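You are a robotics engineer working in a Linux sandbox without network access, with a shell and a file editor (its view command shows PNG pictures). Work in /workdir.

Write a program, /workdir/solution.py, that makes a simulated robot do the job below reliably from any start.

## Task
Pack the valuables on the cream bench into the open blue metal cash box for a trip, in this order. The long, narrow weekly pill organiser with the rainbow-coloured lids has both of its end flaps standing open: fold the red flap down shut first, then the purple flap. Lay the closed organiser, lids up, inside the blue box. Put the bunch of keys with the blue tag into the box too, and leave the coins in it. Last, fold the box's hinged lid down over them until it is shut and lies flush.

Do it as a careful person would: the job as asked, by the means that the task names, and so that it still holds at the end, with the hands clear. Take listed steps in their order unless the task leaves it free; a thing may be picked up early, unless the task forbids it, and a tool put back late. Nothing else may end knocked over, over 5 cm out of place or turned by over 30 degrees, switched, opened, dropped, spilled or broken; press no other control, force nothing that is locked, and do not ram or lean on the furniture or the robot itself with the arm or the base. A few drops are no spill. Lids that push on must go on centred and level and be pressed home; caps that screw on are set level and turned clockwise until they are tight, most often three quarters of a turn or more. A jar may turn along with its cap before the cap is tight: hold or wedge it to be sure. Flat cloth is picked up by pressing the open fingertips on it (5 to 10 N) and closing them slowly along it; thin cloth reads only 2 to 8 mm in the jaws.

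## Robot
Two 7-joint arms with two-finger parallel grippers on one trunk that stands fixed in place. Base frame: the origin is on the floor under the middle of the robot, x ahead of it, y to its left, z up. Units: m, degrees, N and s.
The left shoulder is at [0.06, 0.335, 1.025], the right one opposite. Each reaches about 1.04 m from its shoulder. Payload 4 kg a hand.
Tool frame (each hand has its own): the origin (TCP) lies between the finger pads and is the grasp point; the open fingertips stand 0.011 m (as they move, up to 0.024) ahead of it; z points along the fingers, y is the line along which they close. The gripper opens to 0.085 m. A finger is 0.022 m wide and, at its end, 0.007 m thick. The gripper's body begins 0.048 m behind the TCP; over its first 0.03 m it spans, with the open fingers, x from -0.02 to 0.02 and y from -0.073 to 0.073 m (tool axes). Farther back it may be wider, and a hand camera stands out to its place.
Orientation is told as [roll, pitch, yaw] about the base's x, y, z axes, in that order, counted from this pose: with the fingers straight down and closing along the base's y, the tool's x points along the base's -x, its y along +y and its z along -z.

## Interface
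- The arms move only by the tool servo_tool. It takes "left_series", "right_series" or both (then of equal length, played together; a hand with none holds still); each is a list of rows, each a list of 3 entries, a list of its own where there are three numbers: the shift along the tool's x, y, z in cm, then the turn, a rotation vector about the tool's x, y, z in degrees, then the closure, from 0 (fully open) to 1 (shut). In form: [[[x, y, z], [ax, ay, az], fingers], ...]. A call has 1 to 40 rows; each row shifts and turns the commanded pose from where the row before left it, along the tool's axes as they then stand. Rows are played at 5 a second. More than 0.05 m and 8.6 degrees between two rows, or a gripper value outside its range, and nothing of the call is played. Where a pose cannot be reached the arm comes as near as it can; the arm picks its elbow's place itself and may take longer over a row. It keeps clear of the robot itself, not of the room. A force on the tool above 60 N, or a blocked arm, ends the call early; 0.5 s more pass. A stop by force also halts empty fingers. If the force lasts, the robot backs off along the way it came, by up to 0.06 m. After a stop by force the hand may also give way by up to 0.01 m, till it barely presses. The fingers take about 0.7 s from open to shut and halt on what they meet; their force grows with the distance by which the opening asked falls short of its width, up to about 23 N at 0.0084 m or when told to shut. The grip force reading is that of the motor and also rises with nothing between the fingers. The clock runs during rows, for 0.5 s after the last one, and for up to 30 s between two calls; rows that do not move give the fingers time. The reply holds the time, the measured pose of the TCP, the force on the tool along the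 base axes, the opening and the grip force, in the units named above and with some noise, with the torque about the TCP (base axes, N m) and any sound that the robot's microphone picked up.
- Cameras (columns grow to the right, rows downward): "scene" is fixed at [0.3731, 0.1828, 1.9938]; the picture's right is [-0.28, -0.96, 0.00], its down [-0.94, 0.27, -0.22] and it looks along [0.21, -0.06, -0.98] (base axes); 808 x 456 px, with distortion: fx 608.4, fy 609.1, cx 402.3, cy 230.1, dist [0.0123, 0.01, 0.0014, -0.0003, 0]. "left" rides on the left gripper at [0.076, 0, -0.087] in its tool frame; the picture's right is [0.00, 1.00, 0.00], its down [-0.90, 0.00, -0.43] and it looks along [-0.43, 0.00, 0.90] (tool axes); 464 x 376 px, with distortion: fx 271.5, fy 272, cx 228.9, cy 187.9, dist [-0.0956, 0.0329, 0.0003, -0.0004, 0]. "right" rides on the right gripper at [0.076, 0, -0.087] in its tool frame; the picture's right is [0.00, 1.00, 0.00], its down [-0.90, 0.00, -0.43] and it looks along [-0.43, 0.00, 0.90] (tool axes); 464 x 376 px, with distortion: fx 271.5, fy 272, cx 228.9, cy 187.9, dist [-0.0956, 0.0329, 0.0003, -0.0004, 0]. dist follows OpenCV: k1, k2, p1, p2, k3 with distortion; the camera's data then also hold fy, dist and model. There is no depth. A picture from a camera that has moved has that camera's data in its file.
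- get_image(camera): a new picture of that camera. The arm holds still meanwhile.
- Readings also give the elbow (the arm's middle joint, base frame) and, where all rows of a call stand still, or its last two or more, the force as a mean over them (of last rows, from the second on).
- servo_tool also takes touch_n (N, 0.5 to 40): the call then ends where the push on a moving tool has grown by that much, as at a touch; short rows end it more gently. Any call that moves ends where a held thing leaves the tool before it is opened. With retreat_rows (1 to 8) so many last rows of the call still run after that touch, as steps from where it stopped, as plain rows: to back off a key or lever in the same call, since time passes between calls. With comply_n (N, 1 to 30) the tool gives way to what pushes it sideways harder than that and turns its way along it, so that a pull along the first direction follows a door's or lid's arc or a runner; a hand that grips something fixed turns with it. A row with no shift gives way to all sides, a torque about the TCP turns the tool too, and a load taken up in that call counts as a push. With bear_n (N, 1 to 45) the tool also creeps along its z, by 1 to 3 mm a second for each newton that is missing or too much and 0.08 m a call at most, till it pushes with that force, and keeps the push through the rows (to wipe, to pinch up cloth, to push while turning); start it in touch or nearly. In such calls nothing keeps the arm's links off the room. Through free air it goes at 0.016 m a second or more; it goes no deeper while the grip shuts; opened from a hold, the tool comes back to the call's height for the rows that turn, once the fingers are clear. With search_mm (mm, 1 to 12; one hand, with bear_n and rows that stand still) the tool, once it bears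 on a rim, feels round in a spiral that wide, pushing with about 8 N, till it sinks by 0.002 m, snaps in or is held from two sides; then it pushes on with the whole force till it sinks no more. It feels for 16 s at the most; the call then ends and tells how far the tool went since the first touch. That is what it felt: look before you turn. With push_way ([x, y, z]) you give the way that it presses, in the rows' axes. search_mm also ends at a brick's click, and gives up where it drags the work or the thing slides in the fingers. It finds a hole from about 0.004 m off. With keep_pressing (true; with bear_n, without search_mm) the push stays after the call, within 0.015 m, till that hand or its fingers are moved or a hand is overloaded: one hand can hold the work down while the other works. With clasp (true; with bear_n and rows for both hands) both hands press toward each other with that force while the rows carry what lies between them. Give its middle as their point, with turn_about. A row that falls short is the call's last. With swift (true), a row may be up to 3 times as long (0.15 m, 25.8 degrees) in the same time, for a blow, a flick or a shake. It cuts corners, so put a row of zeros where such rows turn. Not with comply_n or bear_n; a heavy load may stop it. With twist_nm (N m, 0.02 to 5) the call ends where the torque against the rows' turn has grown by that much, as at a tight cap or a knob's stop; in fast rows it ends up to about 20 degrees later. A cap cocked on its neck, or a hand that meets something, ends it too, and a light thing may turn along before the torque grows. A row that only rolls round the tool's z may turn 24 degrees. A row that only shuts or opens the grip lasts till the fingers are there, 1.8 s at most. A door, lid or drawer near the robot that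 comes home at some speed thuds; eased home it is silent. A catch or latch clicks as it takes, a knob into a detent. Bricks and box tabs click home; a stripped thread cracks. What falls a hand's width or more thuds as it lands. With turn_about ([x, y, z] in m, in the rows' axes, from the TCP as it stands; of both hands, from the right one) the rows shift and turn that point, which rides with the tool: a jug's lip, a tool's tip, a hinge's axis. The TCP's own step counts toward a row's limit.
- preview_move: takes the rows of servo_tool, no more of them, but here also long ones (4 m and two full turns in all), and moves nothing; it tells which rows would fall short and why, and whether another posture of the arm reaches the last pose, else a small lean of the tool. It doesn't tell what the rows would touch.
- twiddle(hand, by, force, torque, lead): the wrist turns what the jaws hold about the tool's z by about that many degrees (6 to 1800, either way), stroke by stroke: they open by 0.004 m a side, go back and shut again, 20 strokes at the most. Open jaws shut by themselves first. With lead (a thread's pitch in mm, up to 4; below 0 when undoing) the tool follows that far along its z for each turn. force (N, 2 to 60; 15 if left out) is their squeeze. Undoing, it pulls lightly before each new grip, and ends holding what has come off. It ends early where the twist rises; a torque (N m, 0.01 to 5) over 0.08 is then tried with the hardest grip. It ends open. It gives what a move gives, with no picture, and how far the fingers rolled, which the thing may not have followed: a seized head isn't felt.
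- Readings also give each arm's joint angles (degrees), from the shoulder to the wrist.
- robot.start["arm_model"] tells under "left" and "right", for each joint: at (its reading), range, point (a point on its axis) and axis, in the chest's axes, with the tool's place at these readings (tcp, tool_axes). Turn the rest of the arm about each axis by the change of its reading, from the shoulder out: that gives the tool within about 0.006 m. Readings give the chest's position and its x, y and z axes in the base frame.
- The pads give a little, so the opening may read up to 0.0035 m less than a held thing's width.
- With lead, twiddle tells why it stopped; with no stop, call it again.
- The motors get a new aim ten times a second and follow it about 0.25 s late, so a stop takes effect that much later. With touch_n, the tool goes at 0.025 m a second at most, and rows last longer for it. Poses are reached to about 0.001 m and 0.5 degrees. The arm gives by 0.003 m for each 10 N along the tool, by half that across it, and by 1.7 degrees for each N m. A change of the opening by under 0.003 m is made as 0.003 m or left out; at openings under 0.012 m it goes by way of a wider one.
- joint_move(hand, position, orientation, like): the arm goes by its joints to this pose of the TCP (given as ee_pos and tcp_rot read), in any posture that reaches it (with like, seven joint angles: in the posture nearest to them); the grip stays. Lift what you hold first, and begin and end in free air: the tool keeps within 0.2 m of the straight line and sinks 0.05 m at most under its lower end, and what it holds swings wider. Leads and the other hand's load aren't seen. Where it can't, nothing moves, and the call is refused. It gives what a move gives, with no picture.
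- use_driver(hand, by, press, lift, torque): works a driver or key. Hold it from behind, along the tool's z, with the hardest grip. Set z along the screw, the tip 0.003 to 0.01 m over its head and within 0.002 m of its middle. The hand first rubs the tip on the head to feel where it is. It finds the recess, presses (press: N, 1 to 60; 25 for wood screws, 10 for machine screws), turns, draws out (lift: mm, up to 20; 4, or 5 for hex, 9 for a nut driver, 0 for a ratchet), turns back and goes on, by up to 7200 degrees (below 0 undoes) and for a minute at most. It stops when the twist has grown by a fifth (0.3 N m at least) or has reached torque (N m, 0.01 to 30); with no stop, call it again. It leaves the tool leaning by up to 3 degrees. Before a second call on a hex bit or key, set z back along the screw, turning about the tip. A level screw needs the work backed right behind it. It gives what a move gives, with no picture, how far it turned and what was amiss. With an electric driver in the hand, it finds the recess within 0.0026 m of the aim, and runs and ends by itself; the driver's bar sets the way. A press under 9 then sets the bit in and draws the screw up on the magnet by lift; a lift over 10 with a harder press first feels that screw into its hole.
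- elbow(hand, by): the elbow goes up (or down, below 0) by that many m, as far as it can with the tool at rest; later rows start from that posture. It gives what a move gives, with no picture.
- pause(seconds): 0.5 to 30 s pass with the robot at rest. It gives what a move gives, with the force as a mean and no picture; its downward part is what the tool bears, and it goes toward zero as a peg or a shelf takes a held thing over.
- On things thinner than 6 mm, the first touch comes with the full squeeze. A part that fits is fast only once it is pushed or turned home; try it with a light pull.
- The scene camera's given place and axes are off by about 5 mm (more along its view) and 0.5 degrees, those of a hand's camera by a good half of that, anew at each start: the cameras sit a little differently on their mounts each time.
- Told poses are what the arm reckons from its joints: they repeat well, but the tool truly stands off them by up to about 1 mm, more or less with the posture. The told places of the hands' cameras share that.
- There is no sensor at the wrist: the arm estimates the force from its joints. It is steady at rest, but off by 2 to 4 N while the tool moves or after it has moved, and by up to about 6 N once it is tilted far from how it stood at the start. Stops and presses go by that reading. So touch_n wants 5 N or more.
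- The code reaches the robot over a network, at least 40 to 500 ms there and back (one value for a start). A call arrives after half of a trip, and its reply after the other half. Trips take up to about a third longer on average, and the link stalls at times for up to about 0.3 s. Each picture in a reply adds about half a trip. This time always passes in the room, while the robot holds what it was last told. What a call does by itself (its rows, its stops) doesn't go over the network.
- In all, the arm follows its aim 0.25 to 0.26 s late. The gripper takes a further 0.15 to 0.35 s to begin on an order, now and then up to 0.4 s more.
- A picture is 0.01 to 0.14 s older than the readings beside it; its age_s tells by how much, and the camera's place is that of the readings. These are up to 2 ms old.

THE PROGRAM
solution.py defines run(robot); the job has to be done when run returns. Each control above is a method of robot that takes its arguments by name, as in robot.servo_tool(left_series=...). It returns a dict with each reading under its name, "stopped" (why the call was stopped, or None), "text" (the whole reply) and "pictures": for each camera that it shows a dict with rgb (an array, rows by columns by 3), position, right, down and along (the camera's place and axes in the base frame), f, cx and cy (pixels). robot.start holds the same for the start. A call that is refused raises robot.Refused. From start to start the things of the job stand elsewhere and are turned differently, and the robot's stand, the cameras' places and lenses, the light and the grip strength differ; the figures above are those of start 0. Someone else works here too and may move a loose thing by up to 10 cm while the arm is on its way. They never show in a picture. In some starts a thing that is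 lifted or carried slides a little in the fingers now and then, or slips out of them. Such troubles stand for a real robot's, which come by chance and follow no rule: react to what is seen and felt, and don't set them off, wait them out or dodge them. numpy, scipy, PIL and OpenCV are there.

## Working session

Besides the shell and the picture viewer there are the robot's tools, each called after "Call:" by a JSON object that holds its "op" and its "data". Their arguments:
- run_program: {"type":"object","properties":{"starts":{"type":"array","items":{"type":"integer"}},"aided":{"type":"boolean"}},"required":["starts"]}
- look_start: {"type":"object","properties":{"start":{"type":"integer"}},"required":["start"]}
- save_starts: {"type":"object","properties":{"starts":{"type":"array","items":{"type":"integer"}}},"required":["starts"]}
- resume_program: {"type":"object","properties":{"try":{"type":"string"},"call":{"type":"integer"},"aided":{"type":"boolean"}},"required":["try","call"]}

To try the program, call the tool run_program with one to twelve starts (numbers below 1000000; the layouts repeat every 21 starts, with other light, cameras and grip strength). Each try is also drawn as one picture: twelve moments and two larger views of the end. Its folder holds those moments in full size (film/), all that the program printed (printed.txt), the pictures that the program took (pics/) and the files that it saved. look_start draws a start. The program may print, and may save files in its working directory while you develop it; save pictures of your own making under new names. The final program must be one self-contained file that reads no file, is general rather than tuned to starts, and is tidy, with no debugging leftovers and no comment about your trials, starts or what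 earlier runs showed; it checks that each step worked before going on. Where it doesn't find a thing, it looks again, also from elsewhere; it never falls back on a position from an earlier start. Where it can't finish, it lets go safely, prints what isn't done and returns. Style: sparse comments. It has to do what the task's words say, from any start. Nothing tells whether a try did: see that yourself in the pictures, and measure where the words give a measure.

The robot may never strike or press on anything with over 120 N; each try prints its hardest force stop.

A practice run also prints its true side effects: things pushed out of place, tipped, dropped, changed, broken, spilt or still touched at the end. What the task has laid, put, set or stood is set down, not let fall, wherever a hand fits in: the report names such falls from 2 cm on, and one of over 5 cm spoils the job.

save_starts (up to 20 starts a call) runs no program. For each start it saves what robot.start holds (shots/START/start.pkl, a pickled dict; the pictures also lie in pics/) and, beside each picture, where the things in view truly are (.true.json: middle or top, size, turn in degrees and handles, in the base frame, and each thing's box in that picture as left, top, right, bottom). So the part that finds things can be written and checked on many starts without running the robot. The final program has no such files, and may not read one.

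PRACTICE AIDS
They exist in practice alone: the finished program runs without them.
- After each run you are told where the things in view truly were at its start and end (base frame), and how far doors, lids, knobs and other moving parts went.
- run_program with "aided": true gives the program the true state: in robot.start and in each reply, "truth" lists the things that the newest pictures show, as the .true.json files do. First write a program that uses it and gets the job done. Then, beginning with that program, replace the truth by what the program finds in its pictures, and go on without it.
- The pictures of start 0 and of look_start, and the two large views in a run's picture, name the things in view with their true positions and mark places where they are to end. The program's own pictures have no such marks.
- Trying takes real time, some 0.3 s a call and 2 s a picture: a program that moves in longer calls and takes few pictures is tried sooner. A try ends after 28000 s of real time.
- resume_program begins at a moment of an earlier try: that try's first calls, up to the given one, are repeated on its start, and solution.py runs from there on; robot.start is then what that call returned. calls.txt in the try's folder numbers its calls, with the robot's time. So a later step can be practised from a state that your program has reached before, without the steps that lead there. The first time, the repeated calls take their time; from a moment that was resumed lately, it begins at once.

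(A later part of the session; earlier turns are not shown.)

```bash
cd /workdir && cat src/b_see.py
```

```text
class Grid:
    """Square cells on the bench's plane; rows run along x, columns along y."""

    def __init__(self, low, high, cell):
        self.low, self.cell = np.array(low, float), cell
        self.x, self.y = np.meshgrid(*(np.arange(a, b, cell) for a, b in zip(low, high)), indexing="ij")

    @staticmethod
    def around(point, reach, cell):
        return Grid(point[:2] - reach, point[:2] + reach, cell)

    def points(self, z):
        return np.stack([self.x, self.y, np.full_like(self.x, z)], -1)

    def place(self, index):
        return self.low + self.cell * np.asarray(index, float)


def work_area(cell):
    return Grid((0.42, -0.8), (1.0, 0.8), cell)


class View:
    """One picture with its camera; `seen` is 0 where the hand's own fingers hide the room."""

    def __init__(self, picture, tool=None, width=None):
        self.camera = picture
        self.rgb = np.asarray(picture["rgb"], np.float32) / 255
        self.eye = np.asarray(picture["position"], float)
        self.axes = np.array([picture[k] for k in ("right", "down", "along")], float)
        self.hsv = cv2.cvtColor(cv2.GaussianBlur(self.rgb, (0, 0), 0.6), cv2.COLOR_RGB2HSV)
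        self.seen = np.ones(self.rgb.shape[:2], np.float32)
        self.tints = {}
        if tool is not None:
            balls = finger_balls(width)
            centres = tool(balls[:, :3])
            sizes = picture["f"] * (balls[:, 3] + 0.002) / ((centres - self.eye) @ self.axes[2])
            for (u, v), size in zip(self.project(centres), sizes):
                cv2.circle(self.seen, (int(u), int(v)), int(size), 0.0, -1)

    def project(self, points):
        local = (np.asarray(points, float) - self.eye) @ self.axes.T
        depth = np.maximum(local[..., 2], 1e-3)
        x, y = np.clip(local[..., 0] / depth, -2, 2), np.clip(local[..., 1] / depth, -2, 2)
        k1, k2, p1, p2, k3 = self.camera.get("dist", np.zeros(5))
        r = x * x + y * y
        gain = np.maximum(1 + r * (k1 + r * (k2 + r * k3)), 0.6)
        u = x * gain + 2 * p1 * x * y + p2 * (r + 2 * x * x)
        v = y * gain + p1 * (r + 2 * y * y) + 2 * p2 * x * y
        c = self.camera
        return np.stack([c["cx"] + c["f"] * u, c["cy"] + c.get("fy", c["f"]) * v], -1)

    def on_level(self, pixel, z):
        c = self.camera
        ray = np.array([(pixel[0] - c["cx"]) / c["f"], (pixel[1] - c["cy"]) / c["f"], 1.0]) @ self.axes
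        return self.eye + ray * (z - self.eye[2]) / ray[2]

    def pixels_per_metre(self, point):
        return self.camera["f"] / np.linalg.norm(point - self.eye)

    def tint(self, colour):
        if colour not in self.tints:
            hue, spread, least = COLOURS[colour]
            h, s, v = cv2.split(self.hsv)
            match = np.clip(1.4 * np.exp(-(wrap(h - hue) / spread) ** 2), 0, 1)
            self.tints[colour] = match * np.clip((s - least) / 0.2, 0, 1) * np.clip((v - 0.05) / 0.05, 0, 1)
        return self.tints[colour]

    @staticmethod
    def sample(image, pixels):
        pixels = np.asarray(pixels, np.float32)
        rows = pixels if pixels.ndim == 3 else pixels[None]
        values = cv2.remap(image, rows[..., 0], rows[..., 1], cv2.INTER_LINEAR)
        return values if pixels.ndim == 3 else values[0]

    def read(self, image, points):
        return self.sample(image, self.project(points))

    def silhouette(self, frame, parts):
        mask = np.zeros(self.seen.shape, np.uint8)
        for _, shape in parts:
            hull = cv2.convexHull(self.project(frame(shape)).astype(np.float32))
            cv2.fillConvexPoly(mask, np.round(hull).astype(np.int32), 1)
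        return mask

    def outline(self, vertices, count):
        """Points on the contour of a convex body as (first vertex, second vertex, share between them)."""
        rays = vertices - self.eye
        ahead = rays.mean(0) / np.linalg.norm(rays.mean(0))
        across = np.cross(self.axes[1], ahead)
        flat = np.stack([rays @ across, rays @ np.cross(ahead, across)], -1)
        flat /= np.maximum(rays @ ahead, 0.01)[:, None]
        first = cv2.convexHull(flat.astype(np.float32), returnPoints=False)[:, 0]
        second = np.roll(first, -1)
        ends = np.concatenate([[0], np.cumsum(np.linalg.norm(flat[second] - flat[first], axis=1))])
        stops = (np.arange(count) + 0.5) / count * ends[-1]
        side = np.searchsorted(ends, stops) - 1
        return first[side], second[side], ((stops - ends[side]) / np.diff(ends)[side])[:, None]


def find_edges(view, frame, parts, reach, count):
    """Seeks the edge of each part's colour across its expected contour, `reach` metres either way."""
    found, sought = [], 0
    for index, (colour, shape) in enumerate(parts):
        vertices = frame(shape)
        first, second, share = view.outline(vertices, count)
        points = vertices[first] + share * (vertices[second] - vertices[first])
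        pixels = view.project(points)
        along = view.project(points + 0.01 * (vertices[second] - vertices[first])) - pixels
        normals = np.stack([along[:, 1], -along[:, 0]], -1) / (np.linalg.norm(along, axis=1)[:, None] + 1e-9)
        span = int(np.clip(reach * view.pixels_per_metre(vertices.mean(0)), 2, 40)) + 2
        steps = np.arange(-span, span + 0.1, 0.5)
        lines = pixels[:, None] + steps[None, :, None] * normals[:, None]
        usable = view.sample(view.seen, lines).min(1) > 0.9
        twins = [part for i, part in enumerate(parts) if i != index and part[0] == colour]
        if twins:
            covered = view.silhouette(frame, twins)
            usable &= view.sample(covered, pixels[:, None] + normals[:, None] * [[0], [2], [5]]).max(1) == 0
        profile = view.sample(view.tint(colour), lines)
        drop = (profile[:, :-8] + profile[:, 1:-7] + profile[:, 2:-6]
                - profile[:, 6:-2] - profile[:, 7:-1] - profile[:, 8:]) / 3
        steps = steps[4:-4]
        best = np.argmax(drop * (1 - 0.3 * (steps / span) ** 2), 1)
        colours = view.sample(view.rgb, lines)
        change = np.linalg.norm(colours[:, 5:-3] - colours[:, 3:-5], axis=2)
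        weight = change ** 2 * (np.abs(steps - steps[best][:, None] - 0.5) <= 2) + 1e-9
        bloom = 0.5 if colour == "blue" else 0.0
        targets = pixels + normals * ((weight @ steps) / weight.sum(1) + bloom)[:, None]
        good = usable & (drop[np.arange(count), best] > 0.3)
        found.append((first[good], second[good], share[good], targets[good], normals[good]))
        sought += usable.sum()
    return found, sought


@dataclass(frozen=True)
class Sighting:
    frame: Frame
    quality: float
    lid: float = 0.0


LYING = (0.05, 0.05, 1e-5, 1e-4, 1e-4, 0.5, 1e-2)
PROPPED = (0.05, 0.05, 0.01, 0.2, 0.2, 0.5, 1e-2)


def fit(view, guess, parts_at, freedom, reaches, count):
    """Fits pose and lid angle to the picture; `freedom` is the spread allowed to each of the seven."""
    def posed(values):
        change = values * freedom
        frame = Frame(guess.frame.p + change[:3], Rotation.from_rotvec(change[3:6]).as_matrix() @ guess.frame.R)
        return frame, guess.lid + change[6]

    def misses(values):
        frame, lid = posed(values)
        rows = []
        for (_, shape), (first, second, share, targets, normals) in zip(parts_at(lid), edges):
            points = frame(shape[first] + share * (shape[second] - shape[first]))
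            rows.append(((view.project(points) - targets) * normals).sum(1))
        return np.concatenate(rows)

    values, scale = np.zeros(7), view.pixels_per_metre(guess.frame.p)
    for reach in reaches:
        frame, lid = posed(values)
        edges, sought = find_edges(view, frame, parts_at(lid), reach, count)
        if sum(len(e[0]) for e in edges) < 15:
            return replace(guess, quality=0.0)
        values = least_squares(lambda v: np.concatenate([misses(v), 0.7 * v]), values, loss="cauchy",
                               f_scale=max(0.7, 0.25 * reach * scale), max_nfev=15).x
    frame, lid = posed(values)
    agreeing = np.sum(np.abs(misses(values)) < max(1.3, 0.0018 * scale))
    return Sighting(frame, float(agreeing / max(sought, 60)), lid)


def fit_organiser(view, frame, cells=range(1, 6), freedom=LYING):
    parts = organiser_parts(cells)
    return fit(view, Sighting(frame, 0.0), lambda _: parts, freedom, (0.012, 0.007, 0.004, 0.003), 28)


def fit_box(view, guess, lid_freedom=0.01):
    """The height is left a little free to take up the camera's own error, then put back on the bench."""
    slack = 0.008 * np.linalg.norm(guess.frame.p - view.eye)
    freedom = (0.05, 0.05, slack, 1e-4, 1e-4, 0.5, lid_freedom)
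    box = fit(view, guess, box_parts, freedom, (0.02, 0.012, 0.006, 0.004), 110)
    return replace(box, frame=Frame.flat(*box.frame.p[:2], box.frame.yaw))


def row_of_lids(view, z):
    """The likeliest place on one level for the five middle lids in their order of colours."""
    grid = work_area(0.003)
    pixels = view.project(grid.points(z))
    maps = [np.sqrt(cv2.blur(view.sample(view.tint(c), pixels), (9, 9)).clip(0)) for c in LID_COLOURS[1:6]]
    best = (0.0, None)
    for yaw in range(0, 360, 5):
        step = spin(yaw)[:2, 0] * CELL / grid.cell
        votes = np.sort([ndimage.shift(m, np.round((2 - i) * step), order=0) for i, m in enumerate(maps)], 0)
        score = (votes.sum(0) + votes[1] - votes[4]) / 5
        index = np.unravel_index(np.argmax(score), score.shape)
        if score[index] > best[0]:
            centre = grid.place(index) + 0.004 * spin(yaw)[:2, 1]
            best = (float(score[index]), Frame.flat(*centre, yaw, z - FLAP_HINGE[2]))
    return best


def find_organiser(view, floor=BENCH):
    score, frame = row_of_lids(view, floor + FLAP_HINGE[2])
    if score < 0.35:
        return None
    sighting = fit_organiser(view, frame)
    return sighting if sighting.quality > 0.4 else None


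def find_box(view):
    blue = ((view.tint("blue") > 0.5) & (view.seen > 0)).astype(np.uint8)
    count, labels, stats, centres = cv2.connectedComponentsWithStats(
        cv2.morphologyEx(blue, cv2.MORPH_CLOSE, np.ones((7, 7), np.uint8)))
    guesses = []
    for label in range(1, count):
        middle = view.on_level(centres[label], BENCH + 0.07)
        area = stats[label, cv2.CC_STAT_AREA] / view.pixels_per_metre(middle) ** 2
        if area < 0.015 or not (0.35 < middle[0] < 1.0 and abs(middle[1]) < 0.8):
            continue
        blob = ndimage.binary_fill_holes(labels == label)
        for lid, yaw in itertools.product((LID_OPEN, 0.0), range(0, 360, 10)):
            frame, parts = Frame.flat(*middle[:2], yaw), box_parts(lid)
            for _ in range(2):
                m = cv2.moments(view.silhouette(frame, parts), True)
                drawn = np.array([m["m10"], m["m01"]]) / max(m["m00"], 1)
                frame = frame.shifted(middle - view.on_level(drawn, BENCH + 0.07))
            mask = view.silhouette(frame, parts) * view.seen > 0
            guesses.append(Sighting(frame, (mask & blob).sum() / (mask | blob).sum(), lid))
    guesses.sort(key=lambda g: -g.quality)
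    best = max((fit_box(view, g) for g in guesses[:5]), key=lambda s: s.quality, default=None)
    return best if best and best.quality > 0.5 else None


def keys_pattern(yaw, cell):
    size, fine = 2 * int(0.052 / cell) + 1, 4
    image = np.zeros((size * fine, size * fine), np.float32)

    def spots(points):
        turned = np.asarray(points) @ spin(yaw)[:2, :2].T
        return np.round(turned[:, ::-1] / cell * fine + (size * fine - 1) / 2).astype(np.int32)

    ring = KEY_PIVOT + 0.0125 * np.array([spin(a)[:2, 0] for a in range(0, 360, 20)])
    cv2.polylines(image, [spots(ring)], True, 0.5, max(1, int(0.002 / cell * fine)))
    for angle in KEY_FAN:
        blade = np.array([(0.025, -0.004), (0.054, -0.0035), (0.054, 0.0035), (0.025, 0.004)])
        cv2.fillPoly(image, [spots(KEY_PIVOT + blade @ spin(angle)[:2, :2].T)], 0.7)
    cv2.fillPoly(image, [spots(KEY_HEADS)], 1.0)
    return cv2.resize(image, (size, size), interpolation=cv2.INTER_AREA)


def match_keys(marks, known, grid, yaws, floor, count):
    """The best places for the keys' pattern in a top view of marks, by weighted correlation."""
    def gather(image, kernel):
        return cv2.filter2D(image, -1, kernel, borderType=cv2.BORDER_CONSTANT)

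    blur, scores = 0.0012 / grid.cell, []
    marks = cv2.GaussianBlur(marks, (0, 0), blur)
    for yaw in yaws:
        pattern = cv2.GaussianBlur(keys_pattern(yaw, grid.cell), (0, 0), blur)
        near = (ndimage.distance_transform_edt(pattern < 0.2) * grid.cell < 0.014).astype(np.float32)
        n = gather(known, near) + 1e-3
        m, t = gather(known * marks, near), gather(known, pattern)
        shared = gather(known * marks, pattern) - m * t / n
        spread = ((gather(known * marks ** 2, near) - m * m / n + 0.01 * n)
                  * (gather(known, pattern ** 2) - t * t / n).clip(1e-3))
        scores.append(shared / np.sqrt(spread.clip(1e-6)) * np.clip((t / pattern.sum() - 0.4) / 0.4, 0, 1))
    which, score, found = np.argmax(scores, 0), np.max(scores, 0), []
    for _ in range(count):
        index = np.unravel_index(np.argmax(score), score.shape)
        x, y = grid.place(index)
        found.append(Sighting(Frame.flat(x, y, yaws[which[index]], floor), float(score[index])))
        score[np.hypot(grid.x - x, grid.y - y) < 0.06] = -1
    return found


def keys_on_bench(view, grid, hidden, yaws, count):
    pixels = view.project(grid.points(BENCH + 0.004))
    top = view.sample(view.rgb, pixels)
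    known = (view.sample(view.seen * (1 - hidden), pixels) > 0.9).astype(np.float32)
    small = cv2.resize(top, None, fx=grid.cell / 0.005, fy=grid.cell / 0.005, interpolation=cv2.INTER_AREA)
    ground = cv2.morphologyEx(cv2.medianBlur(small, 3), cv2.MORPH_CLOSE, np.ones((11, 11), np.uint8))
    ratio = top / (cv2.resize(ground, top.shape[1::-1]) + 0.02)
    hue, saturation, _ = cv2.split(cv2.cvtColor(top, cv2.COLOR_RGB2HSV))
    gaudy = np.clip((saturation - 0.45) / 0.15, 0, 1) * (np.abs(wrap(hue - 40)) > 18) * (np.abs(hue - 225) > 30)
    marks = np.clip((1 - ratio.min(2) - 0.1) / 0.45, 0, 1) * (1 - gaudy)
    return match_keys(marks.astype(np.float32), known, grid, yaws, BENCH, count)


def box_mask(view, box):
    if box is None:
        return np.zeros(view.seen.shape, np.float32)
    mask = view.silhouette(box.frame, box_parts(box.lid))
    margin = 2 * int(0.004 * view.pixels_per_metre(box.frame.p)) + 3
    return cv2.dilate(mask, np.ones((margin, margin), np.uint8)).astype(np.float32)


def search_keys(view, box, clutter):
    grid = Grid((clutter.line - 0.36, -0.8), (clutter.line + 0.05, 0.8), 0.0025)
    guesses = keys_on_bench(view, grid, box_mask(view, box), np.arange(0, 360, 15), 6)
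    return [g.frame for g in guesses if g.quality > 0.6 and clutter.distance(g.frame.p) > 0.01]


def find_keys(view, box, near):
    hidden = box_mask(view, box)
    rough = keys_on_bench(view, Grid.around(near, 0.17, 0.002), hidden, np.arange(0, 360, 10), 4)
    fine = [keys_on_bench(view, Grid.around(r.frame.p, 0.065, 0.001), hidden, r.frame.yaw + np.arange(-8, 9, 2), 1)[0]
            for r in rough if r.quality > max(0.6, rough[0].quality - 0.1)]
    return max((f for f in fine if f.quality > 0.7), key=lambda f: f.quality, default=None)


class Clutter:
    """Where other things stand: whatever is strongly coloured, and all behind the line where their row begins."""

    def __init__(self, view, box, organiser):
        self.grid = grid = work_area(0.005)
        hidden = box_mask(view, box)
        if organiser is not None:
            hidden += view.silhouette(organiser, [(None, corners((-0.12, 0.12), (-0.04, 0.055), (0, 0.075)))])
        coloured = (view.hsv[..., 1] > 0.42) & (view.hsv[..., 2] > 0.15) & (hidden == 0)
        things = view.read(coloured.astype(np.float32), grid.points(BENCH + 0.02)) > 0.5
        things = ndimage.binary_opening(things & (grid.x > box.frame.p[0] - 0.03), np.ones((4, 4)))
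        columns = things.any(0) & (np.abs(grid.y[0]) < 0.55)
        fronts = grid.x[np.argmax(things, 0), 0][columns]
        self.line = float(np.percentile(fronts, 20)) if columns.sum() > 10 else box.frame.p[0] + 0.15
        things |= grid.x > self.line
        self.field = grid.cell * (ndimage.distance_transform_edt(~things) - ndimage.distance_transform_edt(things))

    def distance(self, points):
        index = np.round((points[..., :2] - self.grid.low) / self.grid.cell).astype(int)
        index = np.clip(index, 0, np.array(self.field.shape) - 1)
        return self.field[index[..., 0], index[..., 1]]
```

```bash
cd /workdir && cat src/c_move.py; cat lib.py
```

```text
UPPER_ARM, FOREARM, WRIST_TO_TCP = 0.421, 0.314, 0.3095
CAMERA = np.array([0.076, 0.0, -0.087])
CLUTTER_HEIGHT = 0.17
BLOCKED = 100.0


class Trouble(Exception):
    pass


def tool_axes(yaw, lean=(0.0, 0.0)):
    """Fingers down and turned by `yaw`, then the wrist leant toward `lean` by its length in degrees."""
    return Rotation.from_rotvec(np.radians([-lean[1], lean[0], 0.0])).as_matrix() @ spin(yaw) @ FINGERS_DOWN


def yaw_and_lean(axes):
    back = -axes[:, 2]
    lean = back[:2] / (np.linalg.norm(back[:2]) + 1e-9) * np.degrees(np.arccos(np.clip(back[2], -1, 1)))
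    return heading(-(tool_axes(0.0, lean) @ FINGERS_DOWN).T @ axes[:, 0] * [-1, -1, 1]), lean


def leans(sizes, count=8):
    return [np.zeros(2)] + [size * spin(a)[:2, 0] for size in sizes for a in np.arange(count) * 360 / count]


def over(values, limit):
    return np.clip(values - limit, 0, None)


def straight(a, b, step=0.015):
    count = int(np.ceil(np.linalg.norm(b.p - a.p) / step)) + 1
    return [Frame(a.p + t * (b.p - a.p), b.R) for t in np.linspace(0, 1, max(count, 2))]


def block(frame, low, high):
    low, high = np.array(low, float), np.array(high, float)
    return Frame(frame((low + high) / 2), frame.R), (high - low) / 2


def block_gaps(blocks, points):
    gaps = np.full(points.shape[:-1], 1.0)
    for frame, half in blocks:
        outside = np.abs(frame.local(points)) - half
        gaps = np.minimum(gaps, np.linalg.norm(outside.clip(0), axis=-1) + outside.max(-1).clip(None, 0))
    return gaps


def wall_blocks(box):
    (x, y), t = BOX_HALF, 0.005
    return [block(box.frame, (a, b, 0), (c, d, BOX_RIM))
            for a, b, c, d in ((-x, -y, x, t - y), (-x, y - t, x, y + 0.004), (-x, -y, t - x, y), (x - t, -y, x, y))]


def lid_block(frame, degrees):
    return block(frame @ hinged(BOX_HINGE, degrees), (-BOX_HALF[0], -0.174, 0), (BOX_HALF[0], 0, LID_DEPTH))


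def organiser_block(frame):
    return block(frame, (-0.105, -0.028, 0), (0.105, 0.020, 0.026))


def flap_block(frame, cell):
    return block(frame @ flap_frame(cell, FLAP_OPEN), (-0.014, -0.048, -0.002), (0.014, 0, 0.001))


ORGANISER_BALLS = np.array([(x, y, 0.013, 0.013) for x in np.linspace(-0.093, 0.093, 9) for y in (-0.016, 0.008)])
KEY_BALLS = np.array([(x, y, 0.004, 0.005) for x, y in (
    (-0.023, 0), (-0.015, 0.009), (-0.015, -0.009), (0.036, 0), (0.028, 0.025), (0.028, -0.025),
    (0.0, 0.017), (0.0, -0.017), (0.015, 0.0), (0.033, 0.013), (0.033, -0.013))])


def carried(balls, held):
    return np.column_stack([held(balls[:, :3]), balls[:, 3]])


@dataclass
class Room:
    blocks: list
    clutter: Clutter

    def cost(self, places, axes, balls, berth=0.025):
        centres = places[:, None] + np.einsum("nij,kj->nki", axes, balls[:, :3])
        hard = (block_gaps(self.blocks, centres) - balls[:, 3]).min(1)
        beside = self.clutter.distance(centres) - balls[:, 3]
        above = centres[..., 2] - balls[:, 3] - BENCH
        soft = np.minimum(np.maximum(beside, above - CLUTTER_HEIGHT), beside + 0.10).min(1)
        return (50 * over(berth, hard) + 150 * over(0.008, hard) + 20 * over(0.025, soft)
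                + BLOCKED * ((hard < 0.002) | (above.min(1) < -0.006)))


class Hand:
    def __init__(self, robot, side):
        self.robot, self.side = robot, side
        self.outward = 1.0 if side == "left" else -1.0
        self.shoulder = np.array(robot.start["chest position"]) + [0.06, 0.335 * self.outward, 0.0]
        self.note(robot.start)
        self.aim, self.opening = self.pose, min(self.width, 0.085)
        self.clicked = False

    def note(self, reply):
        axes = Rotation.from_euler("xyz", reply[self.side + "_tcp_rot"], degrees=True).as_matrix() @ FINGERS_DOWN
        self.pose = Frame(np.array(reply[self.side + "_ee_pos"], float), axes)
        self.width = reply[self.side + "_gripper_width"]
        self.joints = reply[self.side + "_joint angles"]

    def look(self):
        return View(self.robot.get_image(camera=self.side)["pictures"][self.side], self.pose, self.width)

    def posture(self, places, axes):
        """Shoulder-to-wrist distance, wrist bend and the last joint's way from its stop, with the elbow up and out."""
        reach = places - WRIST_TO_TCP * axes[:, :, 2] - self.shoulder
        distance = np.linalg.norm(reach, axis=1, keepdims=True)
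        along = reach / distance
        side = np.cross(UP, along)
        side /= np.linalg.norm(side, axis=1, keepdims=True)
        foot = np.minimum((distance ** 2 + UPPER_ARM ** 2 - FOREARM ** 2) / (2 * distance), UPPER_ARM)
        bulge = 0.9 * np.cross(along, side) + 0.436 * self.outward * side
        forearm = reach - foot * along - np.sqrt(UPPER_ARM ** 2 - foot ** 2) * bulge
        local = np.einsum("ni,nij->nj", forearm / np.linalg.norm(forearm, axis=1, keepdims=True), axes)
        bend = np.degrees(np.arccos(np.clip(local[:, 2], -1, 1)))
        return distance[:, 0], bend, np.degrees(np.arctan2(-local[:, 1], -local[:, 0])) % 360

    def strain(self, places, axes):
        distance, bend, wind = self.posture(places, axes)
        slack = np.minimum(wind, 360 - wind)
        return (25 * over(distance, 0.70) + 0.05 * over(bend, 105) + 0.04 * over(40, bend) + 0.03 * over(35, slack)
                + BLOCKED * ((distance > 0.726) | (distance < 0.3) | (bend > 114) | (bend < 18) | (slack < 12)))

    def cost(self, room, frames, balls, berth=0.025):
        places, axes = np.array([f.p for f in frames]), np.array([f.R for f in frames])
        return self.strain(places, axes) + room.cost(places, axes, balls, berth)

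    def unwound(self, frame, wind=None):
        """The yaw counted so that turning evenly between two such yaws never crosses the wrist's stop."""
        if wind is None:
            wind = self.posture(frame.p[None], frame.R[None])[2][0]
        return wrap(yaw_and_lean(frame.R)[0] - wind) + wind

    @property
    def yaw(self):
        return self.unwound(self.aim, 180 - self.outward * self.joints[6])

    def within_reach(self, place, yaw, lean):
        """The lean, grown toward the shoulder as far as it takes to reach this place."""
        toward = (self.shoulder - place)[:2] / np.linalg.norm((self.shoulder - place)[:2])
        tries = [lean + extra * toward for extra in range(0, 45, 4)]
        axes = np.array([tool_axes(yaw, t) for t in tries])
        distance, bend, _ = self.posture(np.tile(place, (len(tries), 1)), axes)
        return tries[int(np.argmax((distance < 0.712) & (bend < 108)))]

    def route(self, room, start, start_yaw, goal, balls):
        """The cheapest way up, across and down, as (cost, frames)."""
        first = (start.p, start_yaw, yaw_and_lean(start.R)[1])
        last = (goal.p, self.unwound(goal), yaw_and_lean(goal.R)[1])
        ends = self.cost(room, [start, goal], balls).max()
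        lowest = max(start.p[2], goal.p[2])
        heights = [lowest] + [z for z in BENCH + np.array([0.11, 0.16, 0.21, 0.27, 0.30, 0.33]) if z > lowest + 0.01]
        asides = [np.zeros(3)] + [0.05 * spin(a)[:, 0] for a in (180, 90, -90, 0)]
        best = (np.inf, None)
        for height, aside, early in itertools.product([None] + heights, asides, (0.0, 1.0)):
            stops = [first, last]
            if height is not None:
                up, down = np.append(start.p[:2], height) + aside, np.append(goal.p[:2], height)
                yaw = first[1] + early * (last[1] - first[1])
                stops[1:1] = [(up, first[1], self.within_reach(up, first[1], first[2])),
                              (up, yaw, self.within_reach(up, yaw, first[2])),
                              (down, last[1], self.within_reach(down, last[1], last[2]))]
            elif early or aside.any():
                continue
            effort = 0.1 * early + 2 * np.linalg.norm(aside) + 2 * ((height or lowest) - lowest)
            if effort >= best[0]:
                continue
            frames = [f for a, b in zip(stops, stops[1:]) for f in self.glide(a, b)]
            costs = self.cost(room, frames, balls)
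            total = effort + over(costs.max(), ends) + 0.5 * costs.mean()
            if total < best[0]:
                best = (total, frames)
        return best

    @staticmethod
    def glide(a, b):
        count = int(np.ceil(max(np.linalg.norm(b[0] - a[0]) / 0.03,
                                (abs(b[1] - a[1]) + np.linalg.norm(b[2] - a[2])) / 8) - 1e-6))
        return [Frame(a[0] + t * (b[0] - a[0]), tool_axes(a[1] + t * (b[1] - a[1]), a[2] + t * (b[2] - a[2])))
                for t in np.linspace(0, 1, count + 1)] if count > 0 else [Frame(a[0], tool_axes(a[1], a[2]))]

    def rows(self, frames, step, degrees):
        rows, reached, at = [], [], self.aim
        for goal in frames:
            twist = Rotation.from_matrix(at.R.T @ goal.R).as_rotvec()
            count = max(1, int(np.ceil(max(np.linalg.norm(goal.p - at.p) / step,
                                           np.degrees(np.linalg.norm(twist)) / degrees) - 1e-3)))
            shift, part = (goal.p - at.p) / count, Rotation.from_rotvec(twist / count).as_matrix()
            for _ in range(count):
                rows.append([(100 * shift @ at.R).tolist(), np.degrees(twist / count).tolist(),
                             float(np.clip(1 - self.opening / 0.085, 0, 1))])
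                at = Frame(at.p + shift, at.R @ part)
                reached.append(at)
        return rows, reached

    def follow(self, frames, step=0.04, degrees=8.4, **options):
        """Plays the frames and returns why the arm stopped early, or None."""
        rows, reached = self.rows(frames, step, degrees)
        for i in range(0, len(rows), 40):
            reply = self.robot.servo_tool(**{self.side + "_series": rows[i:i + 40]}, **options)
            self.note(reply)
            self.clicked |= "click" in str(reply.get("heard", ""))
            self.aim = reached[i:i + 40][-1]
            if reply["stopped"] or not (options or self.aim.near(self.pose, 0.006, 2.5)):
                level = angle_between(self.aim.R, self.pose.R) < 1.0
                self.aim = Frame(self.pose.p, self.aim.R if level else self.pose.R)
            if reply["stopped"]:
                return reply["stopped"]
        return None

    def move(self, frames, step=0.04, degrees=8.4):
        stopped = self.follow(frames, step, degrees)
        if stopped or not frames[-1].near(self.pose, 0.012, 4.0):
            raise Trouble(f"the {self.side} hand did not arrive ({stopped or 'it fell short'})")

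    def feel(self, frames, newtons=7.0, step=0.005):
        """Moves gently and tells whether it met something."""
        stopped = self.follow(frames, step, 3.0, touch_n=newtons)
        if stopped and "as much as was asked" not in stopped:
            raise Trouble(f"the {self.side} hand was stopped ({stopped})")
        return stopped is not None

    def travel(self, room, goal, load=None, opening=None):
        width = self.width if opening is None else max(self.width, opening)
        balls = hand_balls(width) if load is None else np.vstack([hand_balls(width), load])
        cost, frames = self.route(room, self.aim, self.yaw, goal, balls)
        if cost >= BLOCKED / 2:
            raise Trouble(f"no free way for the {self.side} hand")
        if opening is not None:
            self.opening = opening
        self.move(frames)

    def jaws(self, opening):
        self.opening = opening
        self.follow([self.aim])
import numpy as np, cv2, json, pickle, glob, os
from PIL import Image
def project(p,P):
    P=np.asarray(P,float)
    d=P-np.asarray(p['position'])
    z=d@np.asarray(p['along']); x=d@np.asarray(p['right'])/z; y=d@np.asarray(p['down'])/z
    k1,k2,p1,p2,k3=p.get('dist',[0]*5)
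    r=x*x+y*y; s=1+r*(k1+r*(k2+r*k3))
    u=x*s+2*p1*x*y+p2*(r+2*x*x); v=y*s+p1*(r+2*y*y)+2*p2*x*y
    return np.stack([p['cx']+p['f']*u,p['cy']+p.get('fy',p['f'])*v],-1)
def top(p,z,x0,x1,y0,y1,res):
    xs=np.arange(x1,x0,-res); ys=np.arange(y1,y0,-res)
    X,Y=np.meshgrid(xs,ys,indexing='ij')
    uv=project(p,np.stack([X,Y,np.full_like(X,z)],-1)).astype(np.float32)
    return cv2.remap(p['rgb'],uv[...,0],uv[...,1],cv2.INTER_CUBIC)
def load(png):
    p=json.load(open(png[:-4]+'.json')); p['rgb']=np.array(Image.open(png).convert('RGB'))
    for k in('position','right','down','along'): p[k]=np.array(p[k])
    return p
def start(s): return pickle.load(open(f'shots/{s}/start.pkl','rb'))
def truth(s):
    T={}
    for x in json.load(open(f'shots/{s}/pics/000_scene.true.json'))['things']: T.setdefault(x['name'],x)
    return T
def save(n,im): Image.fromarray(im).save(n)
def grid(ims,c):
    ims=list(ims)
    while len(ims)%c: ims.append(np.zeros_like(ims[0]))
    return np.vstack([np.hstack(ims[i:i+c]) for i in range(0,len(ims),c)])
def local(p,c,yaw,z,hx,hy,res,ticks=0.01):
    xs=np.arange(-hx,hx,res); ys=np.arange(hy,-hy,-res)
    X,Y=np.meshgrid(xs,ys); a=np.radians(yaw)
    P=np.stack([c[0]+X*np.cos(a)-Y*np.sin(a),c[1]+X*np.sin(a)+Y*np.cos(a),np.full_like(X,z)],-1)
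    uv=project(p,P).astype(np.float32)
    im=cv2.remap(p['rgb'],uv[...,0],uv[...,1],cv2.INTER_CUBIC)
    if ticks:
        for i in range(-int(hx/ticks),int(hx/ticks)+1):
            for j in range(-int(hy/ticks),int(hy/ticks)+1):
                cv2.circle(im,(int(round((i*ticks+hx)/res)),int(round((hy-j*ticks)/res))),3 if i==j==0 else 1,(255,0,255),-1)
    return im
```

```bash
cd /workdir && cat base_exp.py; cat solution.py | tail -80; ls runs; cat t_scene.py; cat tab.py
```

```text
import numpy as np, cv2, json
from scipy.spatial.transform import Rotation as Rot
R0=np.diag([-1.,1,-1])
UP=np.array([0,0,1.])
def rz(a): return Rot.from_euler('z',a,degrees=True).as_matrix()
def rax(ax,a): return Rot.from_rotvec(np.asarray(ax,float)/np.linalg.norm(ax)*np.radians(a)).as_matrix()
def down(yaw): return rz(yaw)@R0
class B:
    def __init__(s,robot):
        s.r=robot; s.last=robot.start; s.g={'left':0.,'right':0.}; s.truth={}
        s.note(robot.start); s.cmd={h:s.pose(h) for h in s.g}
    def note(s,rep):
        s.last={**s.last,**rep}
        for t in rep.get('truth',[]) or []:
            if isinstance(t,dict):
                s.truth[t['name']]={**s.truth.get(t['name'],{}),**t}
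        return rep
    def pose(s,h):
        return np.array(s.last[h+'_ee_pos']),Rot.from_euler('xyz',s.last[h+'_tcp_rot'],degrees=True).as_matrix()@R0
    def rows(s,h,way,step=0.04,turn=8,frm=None):
        p,R=s.cmd[h]; out=[]
        for w in way:
            q,Q=np.asarray(w[0],float),w[1]
            if len(w)>2: s.g[h]=w[2]
            rv=Rot.from_matrix(R.T@Q).as_rotvec()
            n=int(max(1,np.ceil(np.linalg.norm(q-p)/step),np.ceil(np.degrees(np.linalg.norm(rv))/turn)))
            d=(q-p)/n; dR=Rot.from_rotvec(rv/n).as_matrix()
            for i in range(n):
                out.append([list(map(float,R.T@d*100)),list(map(float,np.degrees(rv/n))),float(s.g[h])]); R=R@dR
            p=q
        return out
    def go(s,h,way,step=0.04,turn=8,frm=None,say='',**kw):
        rows=s.rows(h,way,step,turn,frm)
        for i in range(0,len(rows),40):
            rep=s.note(s.r.servo_tool(**{h+'_series':rows[i:i+40]},**kw))
            if rep['stopped']: break
        p,R=s.pose(h)
        s.cmd[h]=(p,R) if rep['stopped'] or 'comply_n' in kw or 'bear_n' in kw else (np.asarray(way[-1][0],float),way[-1][1])
        if say or rep['stopped'] or 'heard' in rep: print(say,h[0],'e',np.round((p-way[-1][0])*1000,1),'F',rep[h+'_contact_force'],'w',rep[h+'_gripper_width'],rep[h+'_grasp_force'],(rep['stopped'] or '')[:90],rep.get('heard',''))
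        return rep
    def pic(s,c):
        return s.note(s.r.get_image(camera=c))['pictures'][c]

def tip(w): return 0.011+np.sqrt(0.05715**2-(w/2-0.0055)**2)-0.0436
def cl(w): return 1-w/0.085
import numpy as np, cv2, json
from scipy.spatial.transform import Rotation as Rot
R0=np.diag([-1.,1,-1])
UP=np.array([0,0,1.])
def rz(a): return Rot.from_euler('z',a,degrees=True).as_matrix()
def rax(ax,a): return Rot.from_rotvec(np.asarray(ax,float)/np.linalg.norm(ax)*np.radians(a)).as_matrix()
def down(yaw): return rz(yaw)@R0
class B:
    def __init__(s,robot):
        s.r=robot; s.last=robot.start; s.g={'left':0.,'right':0.}; s.truth={}
        s.note(robot.start); s.cmd={h:s.pose(h) for h in s.g}
    def note(s,rep):
        s.last={**s.last,**rep}
        for t in rep.get('truth',[]) or []:
            if isinstance(t,dict):
                s.truth[t['name']]={**s.truth.get(t['name'],{}),**t}
        return rep
    def pose(s,h):
        return np.array(s.last[h+'_ee_pos']),Rot.from_euler('xyz',s.last[h+'_tcp_rot'],degrees=True).as_matrix()@R0
    def rows(s,h,way,step=0.04,turn=8,frm=None):
        p,R=s.cmd[h]; out=[]
        for w in way:
            q,Q=np.asarray(w[0],float),w[1]
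            if len(w)>2: s.g[h]=w[2]
            rv=Rot.from_matrix(R.T@Q).as_rotvec()
            n=int(max(1,np.ceil(np.linalg.norm(q-p)/step),np.ceil(np.degrees(np.linalg.norm(rv))/turn)))
            d=(q-p)/n; dR=Rot.from_rotvec(rv/n).as_matrix()
            for i in range(n):
                out.append([list(map(float,R.T@d*100)),list(map(float,np.degrees(rv/n))),float(s.g[h])]); R=R@dR
            p=q
        return out
    def go(s,h,way,step=0.04,turn=8,frm=None,say='',**kw):
        rows=s.rows(h,way,step,turn,frm)
        for i in range(0,len(rows),40):
            rep=s.note(s.r.servo_tool(**{h+'_series':rows[i:i+40]},**kw))
            if rep['stopped']: break
        p,R=s.pose(h)
        s.cmd[h]=(p,R) if rep['stopped'] or 'comply_n' in kw or 'bear_n' in kw else (np.asarray(way[-1][0],float),way[-1][1])
        if say or rep['stopped'] or 'heard' in rep: print(say,h[0],'e',np.round((p-way[-1][0])*1000,1),'F',rep[h+'_contact_force'],'w',rep[h+'_gripper_width'],rep[h+'_grasp_force'],(rep['stopped'] or '')[:90],rep.get('heard',''))
        return rep
    def pic(s,c):
        return s.note(s.r.get_image(camera=c))['pictures'][c]

def tip(w): return 0.011+np.sqrt(0.05715**2-(w/2-0.0055)**2)-0.0436
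def cl(w): return 1-w/0.085
def run(robot):
    b=B(robot)
    T=b.truth
    def st(cam='left'):
        b.pic(cam); x=T['cash box']
        print('    lid',T['cash box lid']['now'],T['cash box lid']['centre'],x['top'],x['yaw'])
    b.go('right',[([0.42,-0.2,1.15],down(-90)),([0.42,-0.2,0.96],down(-90))])
    RL=rax([1,0,0],-90)@down(90)
    b.go('left',[([0.42,0.3,1.2],down(90)),([0.42,0.12,1.15],RL)],say='view')
    for w in (0.06,0.0):
        b.go('right',[([0.42,-0.2,0.96],down(-90),cl(w))]); b.pic('left')
    b.go('right',[([0.42,-0.2,0.96],down(-180),0)]); b.pic('left')
    b.go('right',[([0.42,-0.2,1.15],down(-180),0),([0.5,-0.2,1.15],down(-30),1.0)])
    b.go('left',[([0.45,0.3,1.2],down(90)),([0.72,0.18,0.98],rax([1,0,0],-80)@down(90))],say='view'); st()
    bc=np.array(T['cash box']['top']); by=T['cash box']['yaw']; G=rz(by); bc[2]=0.81
    def L(a,u,n,x=0.03):
        a=np.radians(a); return bc+G@[x,0.086-u*np.cos(a)+n*np.sin(a),0.054+u*np.sin(a)+n*np.cos(a)]
    def pose(a,t,u=0.15,n=0.04):
        R=rax(G[:,0],t)@down(by+90)
        return (L(a,u,n)-0.024*R[:,2],R)
    b.go('right',[pose(105,30,0.23,0.06)],say='above')
    b.go('right',[pose(105,30,0.155,0.06)],say='behind',step=0.02);st()
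    for a,t,n in ((100,30,0.04),(90,28,0.04),(80,25,0.035),(70,20,0.035),(60,15,0.03),(45,10,0.03),(30,5,0.03),(15,0,0.03)):
        b.go('right',[pose(a,t,0.155,n)],say=str(a),step=0.008);st()
    b.go('right',[pose(0,0,0.155,0.01)],say='press',step=0.003,touch_n=12);st()
    print(b.cmd['right'][0][2]-0.024-0.81)
    b.go('right',[pose(0,0,0.155,0.12)]);st();b.pic('right');b.pic('scene')
003_start5
004_start5
005_start5
006_start5
007_start12
008_start12
import sys,time
exec(open('src/a_shapes.py').read()+open('src/b_see.py').read())
import lib
def err(f,c,yaw,off=(0,0)):
    d=f.p[:2]-np.array(c[:2])-spin(yaw)[:2,:2]@off
    return '%5.1f %5.1f %5.1f'%(*(d*1000),wrap(f.yaw-yaw))
for s in (map(int,sys.argv[1:]) if sys.argv[1:] else range(41)):
    v=View(lib.start(s)['pictures']['scene']);T=lib.truth(s)
    t0=time.time();o=find_organiser(v);t1=time.time();b=find_box(v);t2=time.time();cl=Clutter(v,b,o.frame);k=search_keys(v,b,cl);t3=time.time()
    O=T['weekly pill box'];B=T['cash box'];K=T['bunch of keys']
    print('%2d'%s,'| B',b and err(b.frame,B['top'],B['yaw'])+' %.2f'%b.quality,'| K',err(k[0],K['centre'],K['yaw'],(-.008,.005)),len(k),[np.round(x.p[:2],2).tolist() for x in k[1:2]],'line %.3f'%cl.line)
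print('%.1f %.1f %.1f'%(t1-t0,t2-t1,t3-t2))
import json,pickle,numpy as np
for s in range(21):
    t=json.load(open(f'shots/{s}/pics/000_scene.true.json'))['things']
    T={}
    for x in t: T.setdefault(x['name'],x)
    p=T['weekly pill box'];b=T['cash box'];k=T['bunch of keys']
    print(s,'pill',p['centre'][:2],p['yaw'],'box',b.get('top',b.get('centre'))[:2],b['yaw'],'keys',k['centre'][:2],k['yaw'], T['cash box lid']['now'],T['monday lid of the pill box']['now'])
```

View /workdir/start0/pics/000_scene.png

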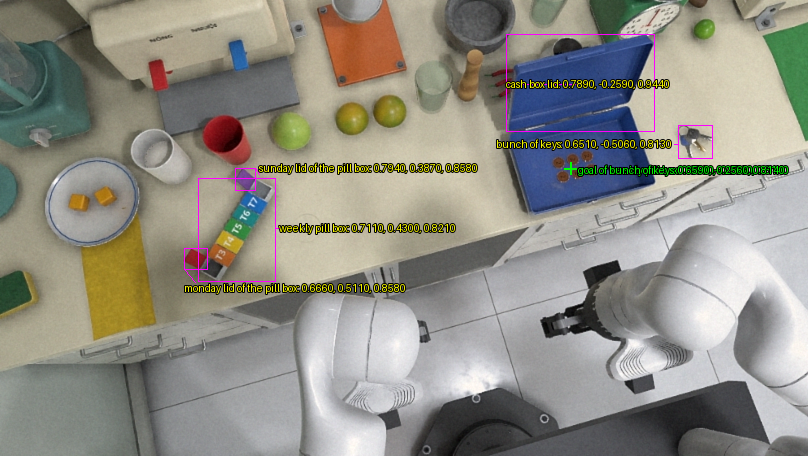

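```bash
cd /workdir && ls runs/006_start5 runs/006_start5/pics | head -80; cat runs/006_start5/printed.txt | head -60; cat runs/006_start5/calls.txt | head -20; python3 tab.py
```

```text
runs/006_start5:
calls.txt
film
film.png
pics
printed.txt
solution.py

runs/006_start5/pics:
000_left.json
000_left.png
000_right.json
000_right.png
000_scene.json
000_scene.png
008_left.json
008_left.png
015_left.json
015_left.png
017_left.json
017_left.png
022_left.json
022_left.png
024_left.json
024_left.png
027_left.json
027_left.png
029_left.json
029_left.png
032_left.json
032_left.png
034_left.json
034_left.png
036_left.json
036_left.png
040_right.json
040_right.png
046_right.json
046_right.png
049_right.json
049_right.png
051_right.json
051_right.png
054_right.json
054_right.png
056_right.json
056_right.png
058_right.json
058_right.png
061_right.json
061_right.png
press l e [ 1.1 -0.2  6.5] F [-1.3, 0.2, 13.2] w 0.0 26.4  click
    org [0.612, 0.237, 0.821] -53.0 0 [('sun', 110.0), ('cas', 105.0)] keys [0.602, -0.298, 0.813] -29.0 0 box [0.62, -0.113, 0.814] -91.0
press l e [ 0.9 -0.2  8.5] F [-2.8, 2.6, 13.8] w 0.0 25.4  
    org [0.611, 0.236, 0.821] -53.0 0 [('sun', 3.7), ('cas', 105.0)] keys [0.602, -0.298, 0.813] -29.0 0 box [0.62, -0.113, 0.814] -91.0
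    org [0.611, 0.236, 0.821] -53.0 0 [('sun', 5.3), ('cas', 105.0)] keys [0.602, -0.298, 0.813] -29.0 0 box [0.62, -0.113, 0.814] -91.0
down l e [ 0.3 -0.5 -0.9] F [-0.1, 0.0, -0.5] w 0.0701 0.1  
shut l e [ 0.3 -0.2 -0.5] F [-0.2, -0.3, -0.3] w 0.0477 35.6  
    org [0.611, 0.236, 0.821] -53.0 0 [('sun', 5.2), ('cas', 105.0)] keys [0.602, -0.298, 0.813] -29.0 0 box [0.62, -0.113, 0.814] -91.0
lift l e [ 0.1 -0.4 -0.2] F [-0.5, 1.3, -0.5] w 0.0477 35.0  
    org [0.611, 0.236, 0.921] -53.0 0 [('sun', 5.2), ('cas', 105.0)] keys [0.602, -0.298, 0.813] -29.0 0 box [0.62, -0.113, 0.814] -91.0
over l e [ 0.8 -0.3 -0.2] F [-0.7, 0.9, 0.0] w 0.0477 35.6  
    org [0.601, -0.113, 0.927] -91.0 0 [('sun', 5.1), ('cas', 105.0)] keys [0.602, -0.298, 0.813] -29.0 0 box [0.62, -0.113, 0.814] -91.0
in l e [0.9 0.6 0.3] F [0.0, 0.4, -0.2] w 0.0477 35.1  
    org [0.6, -0.112, 0.835] -91.0 0 [('sun', 5.1), ('cas', 105.0)] keys [0.602, -0.298, 0.813] -29.0 0 box [0.62, -0.113, 0.814] -91.0
set l e [ 0.6 -0.   7.7] F [-0.9, 0.6, 2.1] w 0.0477 35.6 stopped in row 7 (left hand): the force on the tool changed by as much as was asked; the c 
    org [0.601, -0.112, 0.827] -91.0 0 [('sun', 5.1), ('cas', 105.0)] keys [0.602, -0.298, 0.813] -29.0 0 box [0.62, -0.113, 0.814] -91.0
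open l e [0. 0. 0.] F [-0.3, 1.1, 1.3] w 0.0595 0.0  
    org [0.601, -0.112, 0.827] -91.0 0 [('sun', 5.1), ('cas', 105.0)] keys [0.602, -0.298, 0.813] -29.0 0 box [0.62, -0.113, 0.814] -91.0
out l e [-0.8  1.1 -0.6] F [0.2, 0.8, 0.9] w 0.0595 0.1  
    org [0.601, -0.112, 0.827] -91.0 0 [('sun', 5.1), ('cas', 105.0)] keys [0.602, -0.298, 0.813] -29.0 0 box [0.62, -0.113, 0.814] -91.0
    org [0.601, -0.112, 0.827] -91.0 0 [('sun', 5.1), ('cas', 105.0)] keys [0.602, -0.298, 0.813] -29.0 0 box [0.62, -0.113, 0.814] -91.0
down r e [-0.4  0.6  0.4] F [1.3, -0.9, -0.3] w 0.0624 0.1  
touch r e [-0.   0.2 16.1] F [0.7, -0.7, 1.2] w 0.0624 0.1 stopped in row 5 (right hand): the force on the tool changed by as much as was asked; the  
0.0260999999999999 0.018545600983857838
shut r e [1.5 0.  7. ] F [2.4, -0.3, 10.5] w 0.0 26.0  
    org [0.601, -0.112, 0.827] -91.0 0 [('sun', 5.1), ('cas', 105.0)] keys [0.603, -0.294, 0.813] -36.0 0 box [0.62, -0.113, 0.814] -91.0
lift r e [ -0.4   0.2 -49.9] F [0.1, -0.3, 0.0] w 0.0 27.3 stopped in row 3 (right hand): the held thing left the tool; the commanded pose is now the 
    org [0.601, -0.112, 0.827] -91.0 0 [('sun', 5.1), ('cas', 105.0)] keys [0.601, -0.294, 0.813] -36.0 0 box [0.62, -0.113, 0.814] -91.0
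over r e [0.2 0.5 0.3] F [1.4, 0.4, -1.0] w 0.0 26.4  
    org [0.601, -0.112, 0.827] -91.0 0 [('sun', 5.1), ('cas', 105.0)] keys [0.601, -0.294, 0.813] -36.0 0 box [0.62, -0.113, 0.814] -91.0
in r e [0.  0.8 0.5] F [1.2, 0.1, 0.2] w 0.0 25.2  
    org [0.601, -0.112, 0.827] -91.0 0 [('sun', 5.1), ('cas', 105.0)] keys [0.601, -0.294, 0.813] -36.0 0 box [0.62, -0.113, 0.814] -91.0
open r e [ 0.  -0.2 -0.1] F [-0.5, 0.6, -0.7] w 0.0579 0.0  
    org [0.601, -0.112, 0.827] -91.0 0 [('sun', 5.1), ('cas', 105.0)] keys [0.601, -0.294, 0.813] -36.0 0 box [0.62, -0.113, 0.814] -91.0
out r e [0.4 0.1 0.8] F [0.0, -0.9, -0.5] w 0.0579 0.2  
    org [0.601, -0.112, 0.827] -91.0 0 [('sun', 5.1), ('cas', 105.0)] keys [0.601, -0.294, 0.813] -36.0 0 box [0.62, -0.113, 0.814] -91.0
    org [0.601, -0.112, 0.827] -91.0 0 [('sun', 5.1), ('cas', 105.0)] keys [0.601, -0.294, 0.813] -36.0 0 box [0.62, -0.113, 0.814] -91.0
1 3.4 s servo_tool
2 7.5 s servo_tool
3 10.1 s servo_tool
4 13.4 s servo_tool
5 15.9 s servo_tool
6 16.0 s get_image
7 17.4 s servo_tool
8 20.6 s servo_tool
9 23.9 s servo_tool
10 26.4 s servo_tool
11 26.5 s get_image
12 27.9 s servo_tool
13 28.0 s get_image
14 29.5 s servo_tool
15 31.0 s servo_tool
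16 33.0 s servo_tool
17 33.1 s get_image
18 34.9 s servo_tool
19 35.0 s get_image
20 38.5 s servo_tool
0 pill [0.711, 0.43] -44.0 box [0.659, -0.256] -91.0 keys [0.651, -0.506] -156.0 105.0 110.0
1 pill [0.617, 0.354] -167.0 box [0.606, -0.145] 99.0 keys [0.565, -0.437] -50.0 105.0 110.0
2 pill [0.669, 0.503] 147.0 box [0.641, 0.023] 8.0 keys [0.669, -0.273] 155.0 105.0 110.0
3 pill [0.723, 0.433] -142.0 box [0.717, -0.05] -89.0 keys [0.714, -0.382] -84.0 105.0 110.0
4 pill [0.622, 0.523] -159.0 box [0.626, 0.007] 103.0 keys [0.737, -0.461] -106.0 105.0 110.0
5 pill [0.613, 0.238] -53.0 box [0.62, -0.113] -91.0 keys [0.602, -0.298] -29.0 105.0 110.0
6 pill [0.66, 0.449] 80.0 box [0.634, 0.027] -63.0 keys [0.693, -0.483] -150.0 105.0 110.0
7 pill [0.631, 0.476] 69.0 box [0.656, 0.025] 82.0 keys [0.697, -0.315] 63.0 105.0 110.0
8 pill [0.73, 0.227] -88.0 box [0.627, -0.042] 104.0 keys [0.709, -0.308] 16.0 105.0 110.0
9 pill [0.692, 0.41] 76.0 box [0.631, -0.075] -58.0 keys [0.6, -0.484] -13.0 105.0 110.0
10 pill [0.685, 0.39] -90.0 box [0.667, -0.05] -89.0 keys [0.567, -0.229] -6.0 105.0 110.0
11 pill [0.558, 0.231] 96.0 box [0.624, -0.067] -46.0 keys [0.605, -0.578] 89.0 105.0 110.0
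12 pill [0.675, 0.159] -32.0 box [0.654, -0.113] -95.0 keys [0.656, -0.427] -152.0 105.0 110.0
13 pill [0.615, 0.235] -48.0 box [0.631, -0.064] -98.0 keys [0.656, -0.422] 41.0 105.0 110.0
14 pill [0.673, 0.16] -139.0 box [0.614, -0.118] -84.0 keys [0.672, -0.536] 107.0 105.0 110.0
15 pill [0.585, 0.354] 46.0 box [0.634, -0.023] -15.0 keys [0.574, -0.234] 56.0 105.0 110.0
16 pill [0.616, 0.368] 126.0 box [0.633, 0.024] 0.0 keys [0.749, -0.327] -117.0 105.0 110.0
17 pill [0.617, 0.402] 10.0 box [0.65, 0.028] 77.0 keys [0.714, -0.248] -73.0 105.0 110.0
18 pill [0.653, 0.375] -41.0 box [0.631, -0.018] 118.0 keys [0.612, -0.262] -70.0 105.0 110.0
19 pill [0.605, 0.304] 171.0 box [0.618, -0.116] -112.0 keys [0.727, -0.519] 34.0 105.0 110.0
20 pill [0.622, 0.207] 132.0 box [0.635, -0.062] 6.0 keys [0.656, -0.535] -9.0 105.0 110.0
```

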